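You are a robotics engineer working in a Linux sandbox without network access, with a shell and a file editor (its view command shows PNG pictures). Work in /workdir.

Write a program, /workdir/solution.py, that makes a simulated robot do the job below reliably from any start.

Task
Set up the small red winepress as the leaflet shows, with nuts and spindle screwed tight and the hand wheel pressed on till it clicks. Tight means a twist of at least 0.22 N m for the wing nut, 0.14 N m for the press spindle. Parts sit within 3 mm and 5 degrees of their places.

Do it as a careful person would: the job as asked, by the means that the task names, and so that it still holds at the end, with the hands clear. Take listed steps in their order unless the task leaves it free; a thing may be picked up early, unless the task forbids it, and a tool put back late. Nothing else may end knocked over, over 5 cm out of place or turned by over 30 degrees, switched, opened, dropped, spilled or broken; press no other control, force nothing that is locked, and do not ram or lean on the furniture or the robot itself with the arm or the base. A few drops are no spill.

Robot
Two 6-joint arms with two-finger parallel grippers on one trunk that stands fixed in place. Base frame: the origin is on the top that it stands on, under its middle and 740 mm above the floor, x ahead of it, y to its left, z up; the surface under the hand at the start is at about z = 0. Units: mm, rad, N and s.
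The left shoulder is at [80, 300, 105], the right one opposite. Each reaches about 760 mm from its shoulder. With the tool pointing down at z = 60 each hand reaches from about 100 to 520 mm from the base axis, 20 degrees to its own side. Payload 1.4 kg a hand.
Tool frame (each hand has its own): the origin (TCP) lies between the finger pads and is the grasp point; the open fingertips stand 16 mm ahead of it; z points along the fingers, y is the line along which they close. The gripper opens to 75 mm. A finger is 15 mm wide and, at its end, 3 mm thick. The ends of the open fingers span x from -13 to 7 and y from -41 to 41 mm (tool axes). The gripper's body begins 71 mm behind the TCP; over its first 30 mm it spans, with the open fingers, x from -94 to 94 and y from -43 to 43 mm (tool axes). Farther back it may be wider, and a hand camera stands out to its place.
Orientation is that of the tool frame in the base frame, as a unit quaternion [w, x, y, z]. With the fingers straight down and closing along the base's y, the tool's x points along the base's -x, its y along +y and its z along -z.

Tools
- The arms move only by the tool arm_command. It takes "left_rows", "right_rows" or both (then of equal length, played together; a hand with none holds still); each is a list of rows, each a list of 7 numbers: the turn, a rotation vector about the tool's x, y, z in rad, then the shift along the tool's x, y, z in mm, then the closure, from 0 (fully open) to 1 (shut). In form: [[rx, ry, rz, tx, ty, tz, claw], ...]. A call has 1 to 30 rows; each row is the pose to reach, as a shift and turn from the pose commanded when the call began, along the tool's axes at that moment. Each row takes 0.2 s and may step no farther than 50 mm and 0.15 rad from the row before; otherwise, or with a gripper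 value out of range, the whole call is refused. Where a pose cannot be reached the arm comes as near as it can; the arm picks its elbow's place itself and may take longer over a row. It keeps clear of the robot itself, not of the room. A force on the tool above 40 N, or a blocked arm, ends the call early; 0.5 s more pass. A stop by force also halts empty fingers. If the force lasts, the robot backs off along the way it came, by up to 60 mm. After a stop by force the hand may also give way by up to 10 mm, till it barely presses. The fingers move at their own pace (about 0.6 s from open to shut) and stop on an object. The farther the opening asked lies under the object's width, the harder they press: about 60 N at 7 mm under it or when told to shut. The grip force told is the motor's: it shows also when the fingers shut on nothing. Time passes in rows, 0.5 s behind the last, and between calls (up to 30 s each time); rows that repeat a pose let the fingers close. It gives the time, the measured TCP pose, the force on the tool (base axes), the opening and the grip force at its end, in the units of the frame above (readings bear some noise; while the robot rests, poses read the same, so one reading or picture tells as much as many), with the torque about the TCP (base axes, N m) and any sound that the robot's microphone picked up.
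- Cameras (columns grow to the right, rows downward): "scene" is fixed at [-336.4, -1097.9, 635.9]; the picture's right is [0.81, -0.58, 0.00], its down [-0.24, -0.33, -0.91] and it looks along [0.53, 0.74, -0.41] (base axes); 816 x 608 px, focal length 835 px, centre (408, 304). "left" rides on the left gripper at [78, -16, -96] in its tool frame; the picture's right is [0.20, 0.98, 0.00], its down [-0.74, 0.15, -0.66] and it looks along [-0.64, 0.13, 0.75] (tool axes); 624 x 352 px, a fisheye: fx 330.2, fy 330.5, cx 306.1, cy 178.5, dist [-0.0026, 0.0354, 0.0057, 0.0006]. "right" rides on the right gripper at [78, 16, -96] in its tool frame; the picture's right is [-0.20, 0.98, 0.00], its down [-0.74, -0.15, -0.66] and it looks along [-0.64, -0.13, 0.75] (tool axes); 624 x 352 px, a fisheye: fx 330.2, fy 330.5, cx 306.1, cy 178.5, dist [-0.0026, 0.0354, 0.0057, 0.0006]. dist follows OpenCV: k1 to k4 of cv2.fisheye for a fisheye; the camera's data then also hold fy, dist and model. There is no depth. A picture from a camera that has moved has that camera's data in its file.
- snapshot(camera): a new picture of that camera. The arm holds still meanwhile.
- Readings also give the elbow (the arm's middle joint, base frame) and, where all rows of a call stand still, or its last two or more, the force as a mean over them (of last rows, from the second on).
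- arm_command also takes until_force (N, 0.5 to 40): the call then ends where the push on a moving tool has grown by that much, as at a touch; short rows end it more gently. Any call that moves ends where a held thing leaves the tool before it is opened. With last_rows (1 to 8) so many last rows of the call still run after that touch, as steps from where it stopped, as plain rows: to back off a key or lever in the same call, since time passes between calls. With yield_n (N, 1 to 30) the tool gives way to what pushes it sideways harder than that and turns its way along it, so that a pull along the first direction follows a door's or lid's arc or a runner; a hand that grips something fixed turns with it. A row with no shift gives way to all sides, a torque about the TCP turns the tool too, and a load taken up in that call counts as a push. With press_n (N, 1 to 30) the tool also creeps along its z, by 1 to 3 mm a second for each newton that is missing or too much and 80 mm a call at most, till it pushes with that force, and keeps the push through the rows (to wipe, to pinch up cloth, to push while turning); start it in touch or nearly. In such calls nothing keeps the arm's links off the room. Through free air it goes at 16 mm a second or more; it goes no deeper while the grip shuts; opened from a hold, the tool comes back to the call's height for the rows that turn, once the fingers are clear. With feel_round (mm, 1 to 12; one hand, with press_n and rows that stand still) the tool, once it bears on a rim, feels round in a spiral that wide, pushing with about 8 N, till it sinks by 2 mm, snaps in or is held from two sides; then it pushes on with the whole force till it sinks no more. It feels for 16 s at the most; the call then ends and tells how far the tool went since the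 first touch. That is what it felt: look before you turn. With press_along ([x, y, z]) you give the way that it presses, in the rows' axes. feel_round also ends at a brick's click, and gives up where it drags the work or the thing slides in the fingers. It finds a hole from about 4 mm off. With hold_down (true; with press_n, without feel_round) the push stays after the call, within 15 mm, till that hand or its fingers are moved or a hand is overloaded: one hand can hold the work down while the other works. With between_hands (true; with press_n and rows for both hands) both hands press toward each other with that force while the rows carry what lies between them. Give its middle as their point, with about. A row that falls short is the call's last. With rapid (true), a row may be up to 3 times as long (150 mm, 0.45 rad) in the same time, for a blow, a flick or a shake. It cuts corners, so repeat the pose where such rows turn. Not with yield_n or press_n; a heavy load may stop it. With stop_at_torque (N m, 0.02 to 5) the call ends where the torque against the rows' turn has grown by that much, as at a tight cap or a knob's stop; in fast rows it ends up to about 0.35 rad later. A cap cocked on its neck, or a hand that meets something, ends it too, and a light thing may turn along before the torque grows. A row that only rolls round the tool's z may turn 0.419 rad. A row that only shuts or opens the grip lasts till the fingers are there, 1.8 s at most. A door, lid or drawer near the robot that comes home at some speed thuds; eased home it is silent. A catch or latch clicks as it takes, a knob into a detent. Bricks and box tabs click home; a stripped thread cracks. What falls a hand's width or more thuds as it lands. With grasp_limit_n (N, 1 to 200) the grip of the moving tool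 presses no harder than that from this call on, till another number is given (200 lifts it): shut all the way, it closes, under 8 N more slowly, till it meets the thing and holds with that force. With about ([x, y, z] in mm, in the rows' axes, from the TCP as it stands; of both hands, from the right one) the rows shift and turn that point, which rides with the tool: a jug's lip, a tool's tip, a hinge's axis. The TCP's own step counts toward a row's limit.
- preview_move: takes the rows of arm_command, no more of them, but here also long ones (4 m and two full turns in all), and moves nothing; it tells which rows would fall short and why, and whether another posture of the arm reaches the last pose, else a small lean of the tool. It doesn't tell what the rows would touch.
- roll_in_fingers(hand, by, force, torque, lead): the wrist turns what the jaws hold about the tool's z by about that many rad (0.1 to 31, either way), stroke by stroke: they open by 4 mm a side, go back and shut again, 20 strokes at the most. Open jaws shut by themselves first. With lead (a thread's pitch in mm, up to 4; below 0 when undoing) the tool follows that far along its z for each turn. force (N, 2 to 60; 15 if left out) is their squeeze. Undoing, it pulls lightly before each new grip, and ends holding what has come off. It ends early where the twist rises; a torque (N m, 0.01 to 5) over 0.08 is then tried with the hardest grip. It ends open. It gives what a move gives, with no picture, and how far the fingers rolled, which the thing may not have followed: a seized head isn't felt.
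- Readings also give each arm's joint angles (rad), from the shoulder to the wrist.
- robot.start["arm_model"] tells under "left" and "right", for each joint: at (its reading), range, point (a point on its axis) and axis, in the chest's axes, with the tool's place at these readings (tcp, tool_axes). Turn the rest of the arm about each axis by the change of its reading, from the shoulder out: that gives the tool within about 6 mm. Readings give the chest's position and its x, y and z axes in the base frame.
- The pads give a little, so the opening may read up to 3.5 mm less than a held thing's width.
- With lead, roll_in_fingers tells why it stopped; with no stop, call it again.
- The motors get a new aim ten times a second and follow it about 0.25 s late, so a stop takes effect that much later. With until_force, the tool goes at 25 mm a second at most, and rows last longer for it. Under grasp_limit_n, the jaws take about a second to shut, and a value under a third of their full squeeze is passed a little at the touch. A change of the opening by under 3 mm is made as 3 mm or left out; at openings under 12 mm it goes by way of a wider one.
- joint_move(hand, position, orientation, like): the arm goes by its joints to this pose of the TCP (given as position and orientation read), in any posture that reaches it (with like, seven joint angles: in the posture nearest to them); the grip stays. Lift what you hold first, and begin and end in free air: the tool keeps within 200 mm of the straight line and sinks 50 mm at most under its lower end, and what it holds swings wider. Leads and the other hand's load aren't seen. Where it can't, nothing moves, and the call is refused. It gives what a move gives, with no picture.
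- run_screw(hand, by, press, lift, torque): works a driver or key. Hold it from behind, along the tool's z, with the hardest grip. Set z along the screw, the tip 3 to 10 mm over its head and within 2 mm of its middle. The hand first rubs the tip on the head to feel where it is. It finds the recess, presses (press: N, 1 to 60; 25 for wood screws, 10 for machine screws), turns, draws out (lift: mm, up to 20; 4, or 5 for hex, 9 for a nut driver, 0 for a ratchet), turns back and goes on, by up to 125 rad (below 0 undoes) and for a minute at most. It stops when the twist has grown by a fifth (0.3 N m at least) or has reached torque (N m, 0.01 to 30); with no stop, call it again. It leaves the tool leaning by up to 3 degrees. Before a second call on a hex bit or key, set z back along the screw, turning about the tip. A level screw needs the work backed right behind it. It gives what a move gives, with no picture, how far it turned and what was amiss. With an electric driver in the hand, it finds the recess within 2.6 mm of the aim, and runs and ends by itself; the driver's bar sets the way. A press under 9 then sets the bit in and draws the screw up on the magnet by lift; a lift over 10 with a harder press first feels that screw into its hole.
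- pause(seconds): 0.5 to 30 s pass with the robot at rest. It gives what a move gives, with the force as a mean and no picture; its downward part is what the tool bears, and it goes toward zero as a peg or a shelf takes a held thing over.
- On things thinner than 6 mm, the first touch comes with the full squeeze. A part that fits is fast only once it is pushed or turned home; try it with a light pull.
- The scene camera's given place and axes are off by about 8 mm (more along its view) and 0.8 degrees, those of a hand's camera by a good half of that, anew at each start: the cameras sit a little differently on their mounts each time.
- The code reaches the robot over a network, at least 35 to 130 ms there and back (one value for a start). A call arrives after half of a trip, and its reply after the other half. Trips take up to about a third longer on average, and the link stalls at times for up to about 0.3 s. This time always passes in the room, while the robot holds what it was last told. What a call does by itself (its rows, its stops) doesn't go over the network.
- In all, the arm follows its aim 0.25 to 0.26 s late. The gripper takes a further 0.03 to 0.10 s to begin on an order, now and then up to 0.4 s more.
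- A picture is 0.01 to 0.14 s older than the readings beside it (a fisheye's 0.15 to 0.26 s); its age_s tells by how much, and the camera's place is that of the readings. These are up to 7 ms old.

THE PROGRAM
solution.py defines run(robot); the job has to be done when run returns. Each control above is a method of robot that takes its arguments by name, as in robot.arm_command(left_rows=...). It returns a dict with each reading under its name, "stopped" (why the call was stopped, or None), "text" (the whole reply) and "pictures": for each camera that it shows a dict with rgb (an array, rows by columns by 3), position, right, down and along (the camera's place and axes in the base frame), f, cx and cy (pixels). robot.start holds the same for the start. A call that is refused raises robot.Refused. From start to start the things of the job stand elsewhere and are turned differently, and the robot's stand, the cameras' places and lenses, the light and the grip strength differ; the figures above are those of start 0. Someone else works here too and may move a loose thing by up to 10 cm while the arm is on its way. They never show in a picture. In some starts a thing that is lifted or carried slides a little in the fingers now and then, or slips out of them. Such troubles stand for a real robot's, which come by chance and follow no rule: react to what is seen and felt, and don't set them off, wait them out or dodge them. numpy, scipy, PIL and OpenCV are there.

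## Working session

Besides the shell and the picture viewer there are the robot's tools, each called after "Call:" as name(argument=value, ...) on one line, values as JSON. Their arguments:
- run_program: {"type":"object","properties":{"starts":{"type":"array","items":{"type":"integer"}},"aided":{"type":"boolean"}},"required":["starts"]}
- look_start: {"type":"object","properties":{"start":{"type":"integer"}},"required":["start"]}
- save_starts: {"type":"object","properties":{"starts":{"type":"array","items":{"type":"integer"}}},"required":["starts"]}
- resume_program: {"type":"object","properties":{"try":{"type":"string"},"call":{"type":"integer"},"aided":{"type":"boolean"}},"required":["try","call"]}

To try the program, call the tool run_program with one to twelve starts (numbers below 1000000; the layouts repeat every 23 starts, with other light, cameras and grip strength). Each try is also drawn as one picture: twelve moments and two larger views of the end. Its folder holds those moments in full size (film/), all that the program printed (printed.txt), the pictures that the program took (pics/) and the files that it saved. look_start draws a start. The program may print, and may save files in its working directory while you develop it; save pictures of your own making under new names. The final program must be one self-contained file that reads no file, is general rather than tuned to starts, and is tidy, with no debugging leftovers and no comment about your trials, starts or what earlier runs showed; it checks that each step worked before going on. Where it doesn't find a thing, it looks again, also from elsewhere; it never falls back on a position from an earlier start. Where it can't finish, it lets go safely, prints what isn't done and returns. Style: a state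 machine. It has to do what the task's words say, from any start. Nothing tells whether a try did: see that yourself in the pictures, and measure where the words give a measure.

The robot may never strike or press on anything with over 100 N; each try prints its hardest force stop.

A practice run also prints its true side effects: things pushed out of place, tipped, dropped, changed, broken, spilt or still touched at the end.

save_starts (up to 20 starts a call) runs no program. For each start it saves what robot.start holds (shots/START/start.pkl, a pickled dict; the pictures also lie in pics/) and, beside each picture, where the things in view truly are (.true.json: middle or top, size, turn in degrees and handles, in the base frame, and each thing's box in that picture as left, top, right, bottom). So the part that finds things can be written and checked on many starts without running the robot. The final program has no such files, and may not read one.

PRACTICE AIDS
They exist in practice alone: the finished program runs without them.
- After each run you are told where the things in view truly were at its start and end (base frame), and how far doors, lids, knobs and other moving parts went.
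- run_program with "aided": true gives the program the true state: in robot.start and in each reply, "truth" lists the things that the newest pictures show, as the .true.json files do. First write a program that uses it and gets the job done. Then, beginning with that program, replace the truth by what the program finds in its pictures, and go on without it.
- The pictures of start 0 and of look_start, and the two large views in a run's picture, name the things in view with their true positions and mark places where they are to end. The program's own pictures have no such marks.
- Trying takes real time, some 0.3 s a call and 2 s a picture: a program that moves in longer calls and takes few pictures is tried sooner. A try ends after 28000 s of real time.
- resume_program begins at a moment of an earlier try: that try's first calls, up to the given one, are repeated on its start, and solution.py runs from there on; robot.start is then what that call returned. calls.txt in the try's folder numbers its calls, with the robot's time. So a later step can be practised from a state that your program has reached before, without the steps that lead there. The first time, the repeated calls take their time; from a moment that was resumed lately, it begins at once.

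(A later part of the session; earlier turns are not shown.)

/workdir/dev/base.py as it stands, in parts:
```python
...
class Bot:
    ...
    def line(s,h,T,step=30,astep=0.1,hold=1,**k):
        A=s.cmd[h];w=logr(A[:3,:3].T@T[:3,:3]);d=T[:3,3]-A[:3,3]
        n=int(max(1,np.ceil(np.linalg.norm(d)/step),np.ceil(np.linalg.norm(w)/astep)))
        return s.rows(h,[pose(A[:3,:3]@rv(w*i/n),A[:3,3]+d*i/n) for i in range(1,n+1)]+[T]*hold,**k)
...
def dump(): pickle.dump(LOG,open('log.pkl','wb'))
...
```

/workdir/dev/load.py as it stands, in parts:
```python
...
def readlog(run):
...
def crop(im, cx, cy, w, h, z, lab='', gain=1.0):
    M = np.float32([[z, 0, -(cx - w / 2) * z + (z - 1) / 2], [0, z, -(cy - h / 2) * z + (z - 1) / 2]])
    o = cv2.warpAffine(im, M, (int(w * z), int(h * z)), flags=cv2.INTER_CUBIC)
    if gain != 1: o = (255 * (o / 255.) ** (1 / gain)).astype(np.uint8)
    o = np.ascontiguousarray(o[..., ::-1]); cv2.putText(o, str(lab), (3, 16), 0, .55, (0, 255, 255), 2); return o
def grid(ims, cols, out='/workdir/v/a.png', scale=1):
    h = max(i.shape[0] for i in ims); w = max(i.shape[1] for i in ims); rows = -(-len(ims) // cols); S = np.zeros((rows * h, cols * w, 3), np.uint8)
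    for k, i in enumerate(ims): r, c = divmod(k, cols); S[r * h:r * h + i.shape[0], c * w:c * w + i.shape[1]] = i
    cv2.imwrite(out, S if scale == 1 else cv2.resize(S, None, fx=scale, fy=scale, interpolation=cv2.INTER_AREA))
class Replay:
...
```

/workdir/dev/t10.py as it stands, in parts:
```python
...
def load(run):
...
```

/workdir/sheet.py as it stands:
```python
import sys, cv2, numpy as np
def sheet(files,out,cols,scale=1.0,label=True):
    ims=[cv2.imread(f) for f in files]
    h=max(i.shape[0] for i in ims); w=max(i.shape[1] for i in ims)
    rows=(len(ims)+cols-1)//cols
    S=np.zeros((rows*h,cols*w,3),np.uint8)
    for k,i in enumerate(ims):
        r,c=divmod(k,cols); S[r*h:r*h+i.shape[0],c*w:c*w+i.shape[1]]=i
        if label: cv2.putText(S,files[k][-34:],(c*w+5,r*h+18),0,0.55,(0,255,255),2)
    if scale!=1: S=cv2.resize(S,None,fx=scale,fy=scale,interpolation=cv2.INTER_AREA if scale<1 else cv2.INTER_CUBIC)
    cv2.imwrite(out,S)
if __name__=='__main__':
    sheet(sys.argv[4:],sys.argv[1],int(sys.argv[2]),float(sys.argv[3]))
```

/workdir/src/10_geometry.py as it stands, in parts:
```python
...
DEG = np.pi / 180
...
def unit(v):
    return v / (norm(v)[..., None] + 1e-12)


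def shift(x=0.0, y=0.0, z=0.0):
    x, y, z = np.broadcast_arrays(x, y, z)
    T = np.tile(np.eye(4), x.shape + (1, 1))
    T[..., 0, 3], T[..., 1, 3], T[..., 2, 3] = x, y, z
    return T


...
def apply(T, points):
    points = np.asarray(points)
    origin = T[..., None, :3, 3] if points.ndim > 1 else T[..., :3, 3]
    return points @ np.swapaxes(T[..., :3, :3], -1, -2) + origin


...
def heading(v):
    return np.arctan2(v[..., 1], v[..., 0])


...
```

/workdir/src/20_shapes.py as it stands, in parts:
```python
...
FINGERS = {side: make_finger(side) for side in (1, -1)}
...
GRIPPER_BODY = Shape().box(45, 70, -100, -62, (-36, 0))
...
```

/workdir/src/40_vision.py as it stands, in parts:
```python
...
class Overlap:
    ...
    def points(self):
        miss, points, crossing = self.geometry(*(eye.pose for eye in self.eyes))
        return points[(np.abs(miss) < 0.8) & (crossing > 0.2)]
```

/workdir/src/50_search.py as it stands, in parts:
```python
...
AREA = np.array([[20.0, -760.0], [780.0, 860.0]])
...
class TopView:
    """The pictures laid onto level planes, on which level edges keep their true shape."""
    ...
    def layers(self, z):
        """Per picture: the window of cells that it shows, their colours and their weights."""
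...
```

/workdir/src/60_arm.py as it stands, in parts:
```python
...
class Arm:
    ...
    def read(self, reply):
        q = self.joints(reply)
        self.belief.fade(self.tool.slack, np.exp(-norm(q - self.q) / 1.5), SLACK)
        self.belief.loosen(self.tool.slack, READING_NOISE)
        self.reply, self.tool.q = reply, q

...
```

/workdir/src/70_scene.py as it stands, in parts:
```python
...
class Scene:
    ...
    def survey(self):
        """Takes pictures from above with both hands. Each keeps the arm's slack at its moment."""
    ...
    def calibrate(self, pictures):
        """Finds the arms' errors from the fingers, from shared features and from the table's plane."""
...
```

```bash
cd /workdir; cat src/60_arm.py dev/load.py dev/rec.py dev/e5.py dev/t12.py dev/t12b.py
```

```text
# ---------------------------------------------------------------------------
# Driving a soft arm with friction
# ---------------------------------------------------------------------------

FULL_OPENING = 75.0
STIFFNESS = np.array([80.0, 80.0, 80.0, 10.0, 10.0, 10.0]) * 1000
SLACK = np.array([0.12, 0.12, 0.15, 0.2, 0.2, 0.2]) * DEG
READING_NOISE = np.full(6, 0.03 * DEG)
MOUNTS = {1: motion([78, -16, -96, -0.599, -0.488, 1.304]), -1: motion([78, 16, -96, -0.516, -0.633, 1.690])}
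NO_PUSH = np.zeros(6)


class Trouble(Exception):
    """Something didn't go as it should; the state machine decides what follows."""


def paced(path, speed):
    """Rows along a joint path, at about `speed` mm a row, eased at both ends."""
    poses = forward(path, 0)
    steps = six_vector(inv(poses[:-1]) @ poses[1:])
    way = np.r_[0, np.cumsum(np.maximum(norm(steps[:, :3]), 330 * norm(steps[:, 3:])) + 1e-6)]
    rows = int(way[-1] / speed) + 4
    rates = np.minimum(1, np.minimum(np.arange(1, rows + 1) / 2, np.arange(rows, 0, -1) ** 1.5 / 8))
    at = way[-1] * np.cumsum(rates) / rates.sum()
    return np.stack([np.interp(at, way, joint) for joint in path.T], 1)


class Friction:
    """Learns how far each joint's aim has to lead the joint: friction, sag and the load's weight."""

    def __init__(self):
        self.belief = Belief()
        band, growth = np.array([0.22, 0.3, 0.3, 0.4, 0.4, 0.3]), np.array([0, 0.1, 0.07, 0.1, 0.1, 0.1])
        self.model = self.belief.add(np.r_[band, growth, np.zeros(12)] * DEG,
                                     np.repeat([0.12, 0.04, 0.15, 0.06], 6) * DEG)
        self.weight = self.belief.add(np.zeros(1), [0.0])

    def terms(self, q, direction):
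        load = gravity_torque(q)
        factors = np.stack([direction, direction * np.abs(load), np.ones_like(q), load], -2)
        frames = links(q, 0)
        lift = jacobian(frames, frames[-1][..., :3, 3])[..., 2] / STIFFNESS
        return np.concatenate([factors[..., k, None, :] * np.eye(6) for k in range(4)] + [lift[..., None]], -1)

    def lead(self, q, direction):
        return self.terms(q, direction + 0 * q) @ np.r_[self.model.value, self.weight.value]

    def learn(self, q, direction, lead):
        weight = np.diag(np.where(np.abs(direction) > 0.99, 1 / (0.2 * DEG) ** 2, 1 / (0.7 * DEG) ** 2))
        surprise = np.clip(lead - self.lead(q, direction), -3 * DEG, 3 * DEG)
        self.belief.loosen(self.model, np.repeat([0.01, 0, 0.04, 0], 6) * DEG)
        self.belief.update([[(self.terms(q, direction), weight, weight @ surprise)]])

    def expect_load(self, spread):
        self.belief.reset(self.weight, np.zeros(1), [spread])


class Arm:
    def __init__(self, robot, belief, hand):
        self.robot, self.belief, self.hand = robot, belief, hand
        self.side = 1 if hand == "left" else -1
        base = Frame(belief, None, belief.add(np.eye(4), [8, 8, 8, 0.03, 0.03, 0.03]))
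        flex, flex_spread = np.array([[0, 0.7, 0.95, 7, 13, 13], [0.1, 0.4, 0.4, 2, 3, 4]]) / 1000
        errors = belief.add(np.r_[np.zeros(6), flex], np.r_[np.full(6, 0.035), flex_spread])
        self.tool = Tool(base, self.side, errors, belief.add(np.zeros(6), SLACK), self.joints(robot.start))
        self.eye = Frame(belief, self.tool, belief.add(MOUNTS[self.side], [3, 3, 5, 0.006, 0.006, 0.006]))
        self.friction, self.wood = Friction(), np.zeros(3)
        self.reply, self.held, self.claw = robot.start, None, 0.0
        self.forget_aim()

    q = property(lambda self: self.tool.q)
    pose = property(lambda self: self.tool.pose)
    opening = property(lambda self: self.reply[self.hand + "_opening"])

    def joints(self, reply):
        q = np.array(reply[self.hand + "_joint angles"], float)[[0, 1, 3, 4, 5, 6]]
        return (q - [0, 0, 0, 0, np.pi / 2, 0]) * [-self.side, 1, 1, 1, -self.side, -self.side]

    def read(self, reply):
        q = self.joints(reply)
        self.belief.fade(self.tool.slack, np.exp(-norm(q - self.q) / 1.5), SLACK)
        self.belief.loosen(self.tool.slack, READING_NOISE)
        self.reply, self.tool.q = reply, q

    def forget_aim(self):
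        """Rows count from the commanded pose; after a stop that is only known roughly."""
        self.aim, self.aim_known, self.direction = self.q, False, np.zeros(6)

    def fix_aim(self):
        """In free air, a joint move makes the commanded pose known again."""
        if self.aim_known:
            return
        aim = np.clip(self.aim, JOINT_LOW + 0.02, JOINT_HIGH - 0.02)
        pose = forward(aim, self.side)
        x, y, z, w = Rotation.from_matrix(pose[:3, :3]).as_quat().tolist()
        try:
            self.read(self.robot.joint_move(hand=self.hand, position=pose[:3, 3].tolist(), orientation=[w, x, y, z]))
            self.aim, self.aim_known = aim, True
        except self.robot.Refused:
            pass

    def send(self, aims, **options):
        """Plays joint aims as rows, split where a step or a call would be too long."""
        aims = np.r_[[self.aim], np.clip(aims, JOINT_LOW + 0.005, JOINT_HIGH - 0.005)]
        poses = forward(aims, self.side)
        steps = six_vector(inv(poses[:-1]) @ poses[1:])
        parts = np.maximum(norm(steps[:, :3]) / 46, norm(steps[:, 3:]) / 0.14).astype(int) + 1
        aims = np.concatenate([np.linspace(a, b, n + 1)[1:] for a, b, n in zip(aims, aims[1:], parts)])
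        for chunk in np.array_split(aims, -(-len(aims) // 30)):
            steps = six_vector(inv(forward(self.aim, self.side)) @ forward(chunk, self.side))
            rows = np.c_[steps[:, 3:], steps[:, :3], np.full(len(steps), self.claw)].tolist()
            try:
                reply = self.robot.arm_command(**{self.hand + "_rows": rows}, **options)
            except self.robot.Refused as refusal:
                raise Trouble(f"a move of the {self.hand} arm was refused: {refusal}")
            self.read(reply)
            self.aim = chunk[-1]
            if reply["stopped"] or any("out of reach" in key for key in reply):
                self.forget_aim()
                raise Trouble(f"the {self.hand} arm stopped short: {reply['stopped'] or 'out of reach'}")

    def lead_for(self, rows, push=NO_PUSH, point=None):
        """The aims that take the joints along the rows while the tool exerts `push` at `point`."""
        directions, last = [], self.q
        for q in rows:
            self.direction = np.clip(self.direction + (q - last) / (0.08 * DEG), -1, 1)
            directions.append(self.direction)
            last = q
        frames = self.tool.parent.pose @ np.array(links(rows + self.tool.joint_error(rows), self.side))
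        at = frames[-1][:, :3, 3] if point is None else apply(frames[-1], point)
        torque = np.einsum("rjk,rk->rj", jacobian(frames, at), push + np.zeros((len(rows), 6)))
        return rows + self.friction.lead(rows, np.array(directions)) + torque / STIFFNESS

    def follow(self, path, speed=32, free=True):
        """Runs along a joint path. In free air, the arm's lag at the end is learnt from."""
        rows = paced(np.r_[[self.q], path], speed)
        self.send(self.lead_for(np.r_[rows, rows[-1:]]))
        if free:
            self.friction.learn(self.q, self.direction, self.aim - self.q)

    def straight(self, pose, start=None):
        """The joint path on which the tool goes straight to a pose."""
        return self.tool.joints_for(between(self.pose if start is None else start, pose, np.linspace(0, 1, 13)[1:]))

    def grip(self, opening, force=200):
        self.claw = float(np.clip(1 - opening / FULL_OPENING, 0, 1))
        self.send([self.aim] * 2, grasp_limit_n=force)

    def snapshot(self, eye=None):
        data = self.robot.snapshot(camera=self.hand)["pictures"][self.hand]
        return Picture(data, eye or self.eye, self.opening, self.wood)
import glob, pickle, sys, time
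for _f in sorted(glob.glob('/workdir/src/*.py')): exec(compile(open(_f).read(), _f, 'exec'))
np.set_printoptions(precision=2, suppress=True, linewidth=200)
def readlog(run):
    run = '/workdir/runs/' + run
    with open(run + '/log.pkl', 'rb') as f:
        while True:
            try: n, k, r = pickle.load(f)
            except Exception: return
            if isinstance(r, dict):
                for p in (r.get('pictures') or {}).values(): p['rgb'] = cv2.imdecode(p['rgb'], 1)
            yield n, k, r
def crop(im, cx, cy, w, h, z, lab='', gain=1.0):
    M = np.float32([[z, 0, -(cx - w / 2) * z + (z - 1) / 2], [0, z, -(cy - h / 2) * z + (z - 1) / 2]])
    o = cv2.warpAffine(im, M, (int(w * z), int(h * z)), flags=cv2.INTER_CUBIC)
    if gain != 1: o = (255 * (o / 255.) ** (1 / gain)).astype(np.uint8)
    o = np.ascontiguousarray(o[..., ::-1]); cv2.putText(o, str(lab), (3, 16), 0, .55, (0, 255, 255), 2); return o
def grid(ims, cols, out='/workdir/v/a.png', scale=1):
    h = max(i.shape[0] for i in ims); w = max(i.shape[1] for i in ims); rows = -(-len(ims) // cols); S = np.zeros((rows * h, cols * w, 3), np.uint8)
    for k, i in enumerate(ims): r, c = divmod(k, cols); S[r * h:r * h + i.shape[0], c * w:c * w + i.shape[1]] = i
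    cv2.imwrite(out, S if scale == 1 else cv2.resize(S, None, fx=scale, fy=scale, interpolation=cv2.INTER_AREA))
class Replay:
    class Refused(Exception): pass
    class End(BaseException): pass
    def __init__(s, run, stop=1e9):
        s.it = readlog(run); s.start = next(s.it)[2]; s.truth = {}; s.n = 0; s.stop = stop; s.note(s.start)
    def note(s, r):
        for t in r.get('truth') or []: s.truth[(t['name'].split()[-1], *t['centre'][:2])] = t
    def __getattr__(s, name):
        if name.startswith('__'): raise AttributeError(name)
        def call(**k):
            s.n += 1
            n, k0, r = next(s.it, (None,) * 3)
            if n != name or s.n > s.stop: raise s.End(f'call {s.n}: {name} vs {n}')
            if isinstance(r, str): raise s.Refused(r)
            s.note(r); return r
        return call
def draw(pic, items, z=2, gain=1.2, box=None, lab=''):
    x0, y0, w, h = box or (0, 0, *pic.size); im = crop(pic.rgb, x0 + w / 2, y0 + h / 2, w, h, z, lab, gain)
    for i, (sh, T) in enumerate(items):
        P, _ = outline(sh, T, 5 / z / 330); P = apply(T, P); P = P[pic.inside(pic.project(P))]
        for j, (o, U) in enumerate(items):
            if j != i: P = P[~hidden(P, apply(U, o.triangles))]
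        for u, v in (pic.project(P) - [x0, y0] + .5) * z - .5: cv2.rectangle(im, (int(u), int(v)), (int(u) + 1, int(v) + (z > 2)), (0, 255, 0), -1)
    return im
def items(sc, pic):
    into = inv(pic.eye.pose); M = inv(pic.eye.local.value)
    return [(t.shape, into @ t.pose) for t in sc.things if t.known] + [(FINGERS[s], M @ shift(y=s * pic.opening / 2)) for s in (1, -1)]
import pickle, time, os, sys
np.set_printoptions(precision=2, suppress=True, linewidth=200)
class Recorder:
    def __init__(s, robot):
        s.r = robot; s.start = robot.start; s.Refused = robot.Refused; s.n = 0; s.f = open('log.pkl', 'wb'); s.put('start', {}, robot.start); s.wait = 0
    def put(s, name, k, r):
        if isinstance(r, dict) and r.get('pictures'):
            r = {**r, 'pictures': {c: {**p, 'rgb': cv2.imencode('.png', p['rgb'], [cv2.IMWRITE_PNG_COMPRESSION, 1])[1]} for c, p in r['pictures'].items()}}
        pickle.dump((name, k, r), s.f); s.f.flush()
    def __getattr__(s, name):
        def call(**k):
            s.n += 1; t = time.time()
            try: r = getattr(s.r, name)(**k)
            except s.Refused as e:
                s.put(name, k, str(e)); print('REFUSED', name, e); raise
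            s.wait += time.time() - t
            s.put(name, k, r)
            if r.get('stopped'): print('STOPPED', s.n, name, r['stopped'])
            return r
        return call
def run(robot):
    Scene(Recorder(robot)).survey()
exec(open('/workdir/dev/load.py').read())
out=[];ims=[]
for run in sys.argv[2:]:
    r=Replay(run);sc=Scene(r);pics=sc.survey();t0=time.time();sc.calibrate(pics);t1=time.time()
    print(run,[a.wood for a in sc.arms])
    top=TopView(pics,AREA);screens={p:[p.gripper] for p in pics};allowed=np.ones(top.grid.shape[:2],bool);G=[]
    for kind in ('press','ring','hoop','yoke','rack','block','plunger','wheel','beaker','parcel','spindle','nut'):
        sh=FULL_RACK if kind=='rack' else SHAPES[kind];L=[]
        for s,T in top.candidates(kind,sh,*RESTS[kind][0],allowed,6 if kind in('nut','spindle','parcel','wheel','beaker') else 2):
            g=Guess(kind,sh,T,pics,screens);near=[k[0] for k in r.truth if np.hypot(*(g.middle[:2]-k[1:]))<20]
            out.append((run,kind,s,g.support,g.tint,g.middle,near,tint_misfit(kind,g.tint)));L.append(g)
        g=max(L,key=lambda g:g.support-0.02*tint_misfit(kind,g.tint));G.append(g)
        allowed&=sh.distance(apply(inv(g.pose),top.grid+[0,0,4]))>8
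    for g in G[-2:]+G[4:5]:
        V=[]
        for p in pics:
            P=apply(inv(p.eye.pose),g.middle[None]);uv=p.project(P)
            if p.inside(uv,15)[0] and not hidden(P,p.gripper)[0]: V.append((norm(P)[0],uv[0],p))
        V.sort(key=lambda v:v[0]);w=160 if g.kind=='rack' else 70
        for d,uv,p in (V*3)[:3]: ims.append(draw(p,[(g.shape,inv(p.eye.pose)@g.pose)],200/w,1.2,(uv[0]-w/2,uv[1]-w/2,w,w),f'{d:.0f}'))
pickle.dump((out,ims),open(sys.argv[1],'wb'))
exec(open('/workdir/dev/load.py').read())
(a,b),(c,d)=pickle.load(open('/tmp/a.pkl','rb')),pickle.load(open('/tmp/b.pkl','rb'));O=a+c;grid(b+d,9)
for kind in dict.fromkeys(o[1] for o in O):
    print(kind)
    for run in dict.fromkeys(o[0] for o in O):
        L=sorted([o for o in O if o[:2]==(run,kind)],key=lambda o:-o[3]+0.02*o[7])[:{'nut':3,'spindle':2,'parcel':2,'wheel':2,'beaker':2}.get(kind,1)]
        print(' ',run[9:],' | '.join(f"{'*' if kind in o[6] else ''}{o[2]:.0f} {o[3]:.2f} {o[4][0]:.2f},{o[4][1]:.2f},{o[4][2]:.2f}" for o in L),end='\n' if len(L)>1 else ';')
```

View /workdir/start0/pics/000_scene.png

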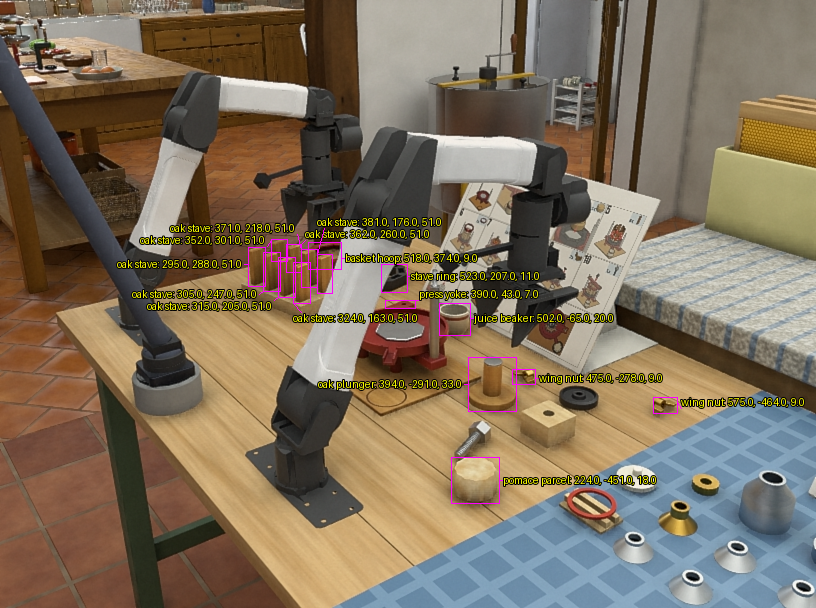

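```bash
cd /workdir; ls v runs; ls shots/0 shots/0/pics; cat shots/0/pics/000_scene.true.json | head -c 3000
```

```text
runs:
002_start1
004_start1
005_start1
006_start10
006_start3
007_start0
007_start13
007_start2
007_start21
007_start6
008_start1
008_start10
008_start13
008_start14
008_start21
008_start40

v:
a.png
b.png
c.png
shots/0:
pics
start.pkl

shots/0/pics:
000_left.json
000_left.png
000_left.true.json
000_right.json
000_right.png
000_right.true.json
000_scene.json
000_scene.png
000_scene.true.json
{"time_s": 0.0, "things": [{"name": "juice beaker", "centre": [502.0, -65.0, 20.0], "size": [54.0, 51.0, 40.0], "yaw": -106.0, "tilt": 0, "foot_top_z": [0.0, 40.0], "box": [439, 303, 470, 335]}, {"name": "stave ring", "centre": [523.0, 207.0, 11.0], "size": [113.0, 113.0, 22.0], "yaw": -166.0, "tilt": 0, "foot_top_z": [0.0, 22.0], "box": [381, 264, 407, 292]}, {"name": "oak stave", "centre": [295.0, 288.0, 51.0], "size": [12.0, 26.0, 90.0], "yaw": -77.0, "tilt": 0, "foot_top_z": [6.0, 96.0], "box": [248, 247, 265, 286]}, {"name": "oak stave", "centre": [305.0, 247.0, 51.0], "size": [12.0, 26.0, 90.0], "yaw": -77.0, "tilt": 0, "foot_top_z": [6.0, 96.0], "box": [263, 252, 280, 291]}, {"name": "oak stave", "centre": [315.0, 205.0, 51.0], "size": [12.0, 26.0, 90.0], "yaw": -77.0, "tilt": 0, "foot_top_z": [6.0, 96.0], "box": [278, 257, 295, 297]}, {"name": "oak stave", "centre": [324.0, 163.0, 51.0], "size": [12.0, 26.0, 90.0], "yaw": -77.0, "tilt": 0, "foot_top_z": [6.0, 96.0], "box": [293, 262, 310, 303]}, {"name": "oak stave", "centre": [352.0, 301.0, 51.0], "size": [12.0, 26.0, 90.0], "yaw": -77.0, "tilt": 0, "foot_top_z": [6.0, 96.0], "box": [271, 239, 287, 261]}, {"name": "oak stave", "centre": [362.0, 260.0, 51.0], "size": [12.0, 26.0, 90.0], "yaw": -77.0, "tilt":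 0, "foot_top_z": [6.0, 96.0], "box": [286, 244, 301, 272]}, {"name": "oak stave", "centre": [371.0, 218.0, 51.0], "size": [12.0, 26.0, 90.0], "yaw": -77.0, "tilt": 0, "foot_top_z": [6.0, 96.0], "box": [301, 249, 317, 287]}, {"name": "oak stave", "centre": [381.0, 176.0, 51.0], "size": [12.0, 26.0, 90.0], "yaw": -77.0, "tilt": 0, "foot_top_z": [6.0, 96.0], "box": [317, 254, 332, 293]}, {"name": "basket hoop", "centre": [518.0, 374.0, 9.0], "size": [116.0, 116.0, 17.0], "yaw": -144.0, "tilt": 0, "foot_top_z": [0.0, 17.0], "box": [308, 242, 341, 269]}, {"name": "pomace parcel", "centre": [224.0, -451.0, 18.0], "size": [58.0, 58.0, 36.0], "yaw": 164.0, "tilt": 0, "foot_top_z": [0.0, 36.0], "box": [451, 457, 499, 503]}, {"name": "oak plunger", "centre": [394.0, -291.0, 33.0], "size": [73.0, 73.0, 66.0], "yaw": -97.0, "tilt": 0, "foot_top_z": [0.0, 66.0], "box": [468, 357, 516, 411]}, {"name": "press yoke", "centre": [390.0, 43.0, 7.0], "size": [210.0, 28.0, 14.0], "yaw": -171.0, "tilt": 0, "foot_top_z": [0.0, 14.0], "box": [385, 300, 415, 308]}, {"name": "wing nut", "centre": [575.0, -464.0, 9.0], "size": [38.0, 17.0, 22.0], "yaw": 2.0, "tilt": 90, "foot_top_z": [0.0, 17.0], "box": [653, 397, 677, 413]}, {"name": "wing nut", "centre": [475.0, -278.0, 9.0], "size": [38.0, 17.0, 22.0], "yaw": -94.0, "tilt": 90, "foot_top_z": [0.0, 17.0], "box": [512, 369, 535, 384]}]}
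```

```bash
cd /workdir; cat > dev/t14.py <<'EOF'
exec(open('/workdir/dev/load.py').read())
for run in sys.argv[1:]:
    r=Replay(run);sc=Scene(r);pics=sc.survey();ov=sc.calibrate(pics)
    top=TopView(pics,AREA)
    tot=np.zeros(top.grid.shape[:2]+(4,),np.float32)+1e-3
    for p,w,c,wt in top.layers(0): tot[w]+=np.dstack([c*wt[...,None]**3,wt**3])
    im=np.uint8((tot[...,:3]/tot[...,3:]).clip(0,255))[::-1,::-1,::-1].copy()
    P=np.concatenate([o.points() for o in ov])
    for x,y,z in P[P[:,2]>12]:
        cv2.circle(im,(int((AREA[1,1]-y)/2),int((AREA[1,0]-x)/2)),1,(0,0,255) if z>100 else (0,255,255) if z>40 else (0,255,0),-1)
    cv2.putText(im,run,(5,20),0,.6,(255,255,255),2)
    cv2.imwrite(f'/tmp/top_{run}.png',im); pickle.dump(P,open(f'/tmp/P_{run}.pkl','wb'))
EOF
export OMP_NUM_THREADS=1 OPENBLAS_NUM_THREADS=1
python3 dev/t14.py 008_start1 008_start10 008_start13 & python3 dev/t14.py 008_start14 008_start21 008_start40; wait
python3 sheet.py v/a.png 2 1 /tmp/top_008*.png
```

```text
(no output)
```

View /workdir/v/a.png

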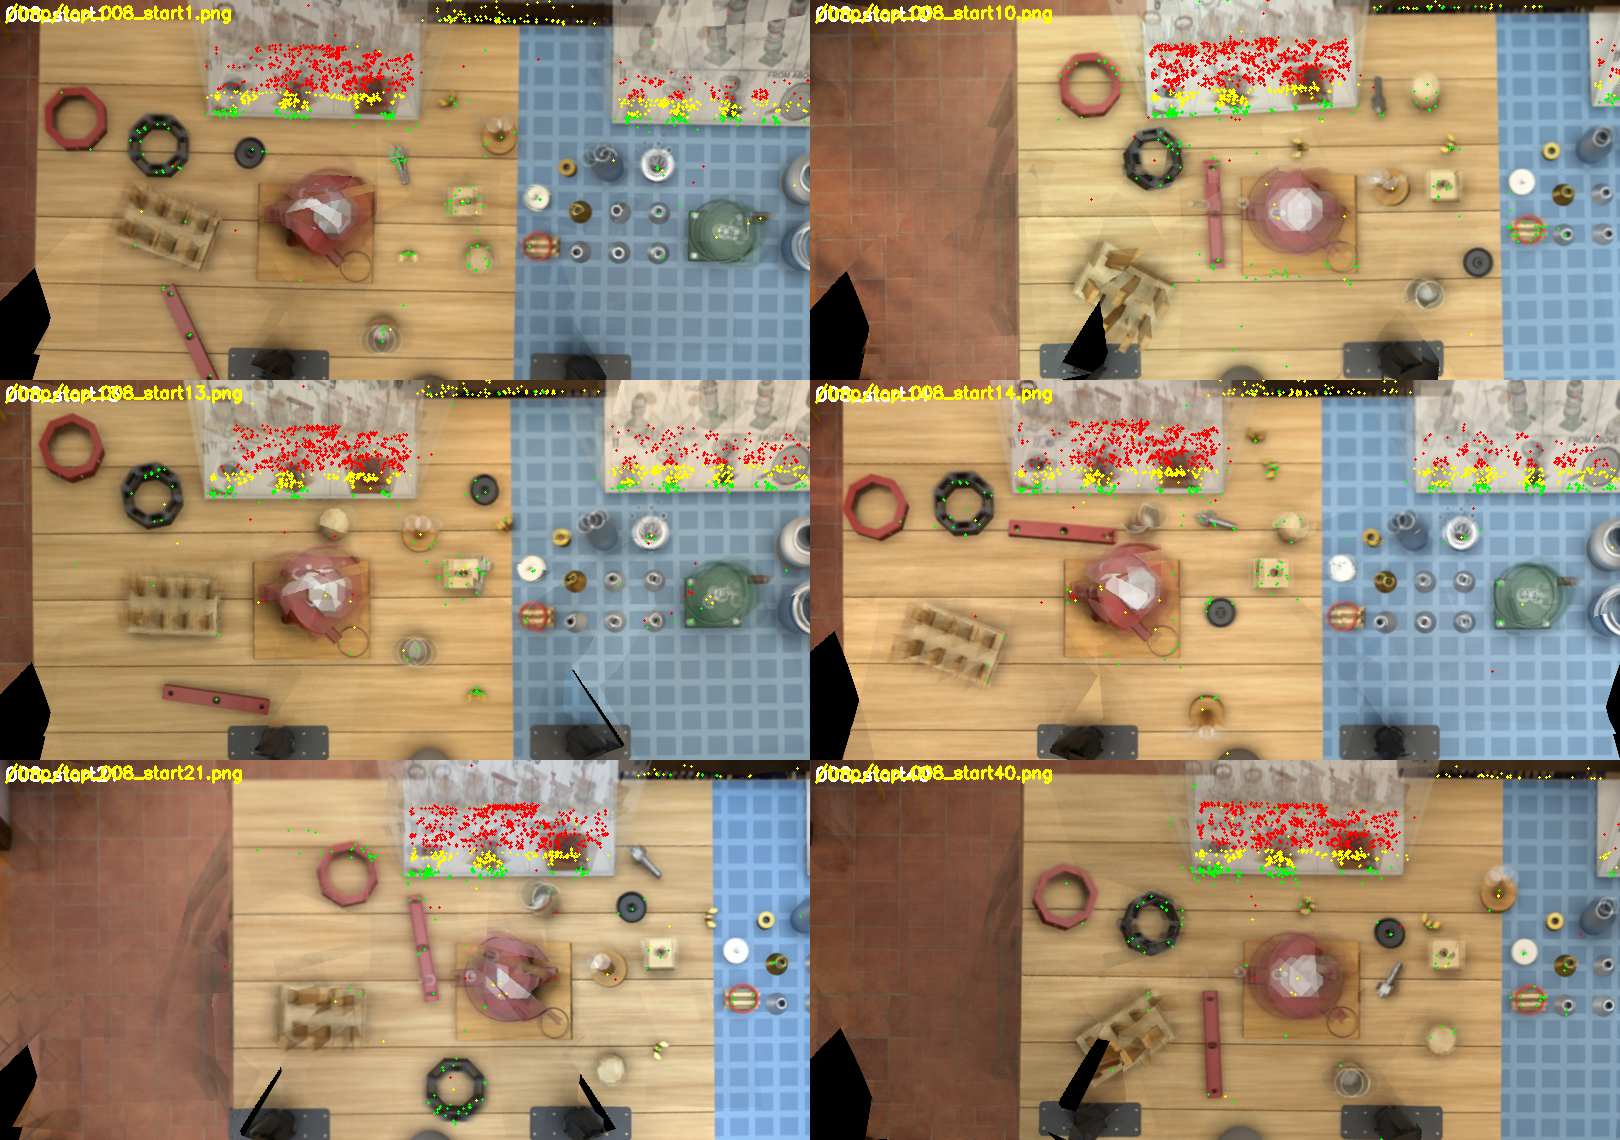

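```bash
cd /workdir; cat dev/base.py | grep -n -A14 BODY | head -50; cat > dev/t15.py <<'EOF'
exec(open('/workdir/dev/load.py').read())
for f in sorted(glob.glob('/tmp/P_*.pkl')):
    P=pickle.load(open(f,'rb'));P=P[(P[:,2]>15)&(P[:,0]<740)]
    rng=np.random.default_rng(0);t=P[rng.integers(len(P),size=(400,3))];n=unit(np.cross(t[:,1]-t[:,0],t[:,2]-t[:,0]))
    d=np.abs(P@n.T-(n*t[:,0]).sum(1))<2;k=d.sum(0).argmax();Q=P[d[:,k]];Q=Q[np.abs(Q[:,1]-np.median(Q[:,1]))<330]
    c=Q.mean(0);n=np.linalg.svd(Q-c,full_matrices=False)[2][2];n*=np.sign(n[2])
    print(f[11:],len(Q),'tilt',np.arccos(n[2])/DEG,'yaw',heading(-n)/DEG,'x0',c[0]+c[2]*n[2]/n[0],np.percentile(Q[:,1],[0,1,99,100]),np.percentile(Q[:,2],[0,1,99,100]))
EOF
python3 dev/t15.py; python3 - <<'EOF'
exec(open('/workdir/dev/load.py').read())
L=[r['pictures'] for n,k,r in readlog('008_start1') if n=='snapshot']
st=next(readlog('008_start1'))[2]
print(st.keys())
grid([list(p.values())[0]['rgb'][...,::-1] for p in (L[4],L[5],L[6],L[7])],2)
EOF
```

```text
36:BODY=np.array([(x,y,z) for x,y,z in [(0,40,16),(0,-40,16),(0,0,16),(-20,50,-35),(-20,-50,-35),(-60,60,-71),(-60,-60,-71),(0,60,-71),(0,-60,-71),(-90,0,-71),(78,16,-96),(78,-16,-96),(100,0,-96),(40,0,-110),(-44,0,-130),(-44,0,-166),(-44,0,-71)]],float)
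37-def clear(q,h,obs):
38:    ch=chain(q,h);P=np.concatenate([apply(ch[-1],BODY),ch[3][...,None,:3,3],apply(ch[4],np.array([[50,0,0.],[-50,0,0]]))],-2)
39-    d=P[...,2].copy()
40-    for lo,hi in obs: d=np.minimum(d,np.linalg.norm(np.maximum(0,np.maximum(np.array(lo)-P,P-np.array(hi))),axis=-1))
41-    return d.min(-1)
start1.pkl 1852 tilt 59.81897909218978 yaw -1.0820768750714236 x0 537.174815170813 [ 35.09  38.97 428.28 436.41] [ 15.08  17.18 256.45 262.79]
start10.pkl 2139 tilt 59.4008188177517 yaw 3.937455556028274 x0 548.0966700686439 [-221.13 -212.97  174.77  179.76] [ 15.13  16.16 257.32 257.9 ]
start13.pkl 1195 tilt 60.00008419068386 yaw 0.33577655587937166 x0 539.6378036328355 [-110.22   61.7   405.29  436.17] [ 15.03  23.95 253.08 255.97]
start14.pkl 1658 tilt 59.995745005255884 yaw -0.09148092614384742 x0 547.5993610207412 [ 23.28  52.29 441.27 448.72] [ 15.28  15.91 255.22 262.11]
start21.pkl 1908 tilt 60.19841075566201 yaw 0.6118119825841887 x0 541.4709538206325 [-356.24 -349.99   38.89   54.15] [ 15.09  15.92 257.94 263.02]
start40.pkl 2187 tilt 60.57631511557958 yaw -0.39725254457898684 x0 543.9523609659184 [-333.44 -309.44   80.61   97.85] [ 15.    15.8  259.61 265.34]
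dict_keys(['stopped', 'text', 't', 'left_position', 'left_orientation', 'left_force', 'left_ft_torque', 'left_opening', 'left_grip_force', 'left_joint angles', 'left_elbow', 'right_position', 'right_orientation', 'right_force', 'right_ft_torque', 'right_opening', 'right_grip_force', 'right_joint angles', 'right_elbow', 'chest position', 'chest axes', 'truth', 'pictures', 'arm_model'])
```

View /workdir/v/a.png

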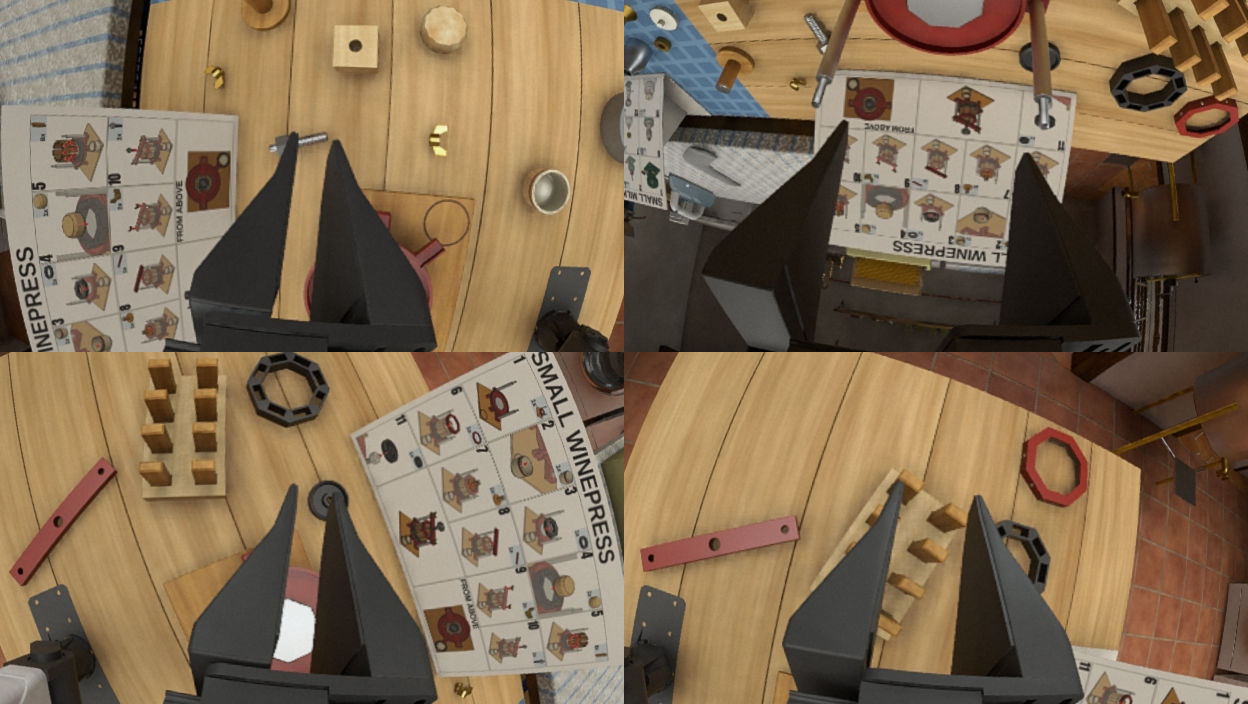

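```bash
cd /workdir; cat > dev/t16.py <<'EOF'
exec(open('/workdir/dev/load.py').read())
ims=[]
for s in (0,1,3,10,13,5):
    st=pickle.load(open(f'/workdir/shots/{s}/start.pkl','rb'));p=st['pictures']['scene']
    R=np.array([p['right'],p['down'],p['along']]);o=np.array(p['position'])
    def pr(P): c=(P-o)@R.T; return c[:,:2]/c[:,2:]*p['f']+[p['cx'],p['cy']]
    hand='right';w,x,y,z=st[hand+'_orientation'];T=shift(*st[hand+'_position']);T[:3,:3]=Rotation.from_quat([x,y,z,w]).as_matrix()
    c=pr(apply(T,np.array([[-10,0,-100.]])))[0];Z=2.6;W=200
    im=crop(p['rgb'],c[0],c[1],W,W,Z,s,1.9)
    for sh,U in ((GRIPPER_BODY,T),(FINGERS[1],T@shift(y=37.5)),(FINGERS[-1],T@shift(y=-37.5))):
        for a,b in sh.ends:
            uv=(pr(apply(U,np.array([a,b])))-c+W/2)*Z; cv2.line(im,tuple(uv[0].astype(int)),tuple(uv[1].astype(int)),(0,200,0),1)
    for P in ([78,16,-96],[-44,0,-166],[0,0,0]):
        uv=(pr(apply(T,np.array([P],float)))-c+W/2)*Z;cv2.circle(im,tuple(uv[0].astype(int)),4,(0,0,255),-1)
    ims.append(im)
grid(ims,3)
EOF
python3 dev/t16.py
```

```text
(no output)
```

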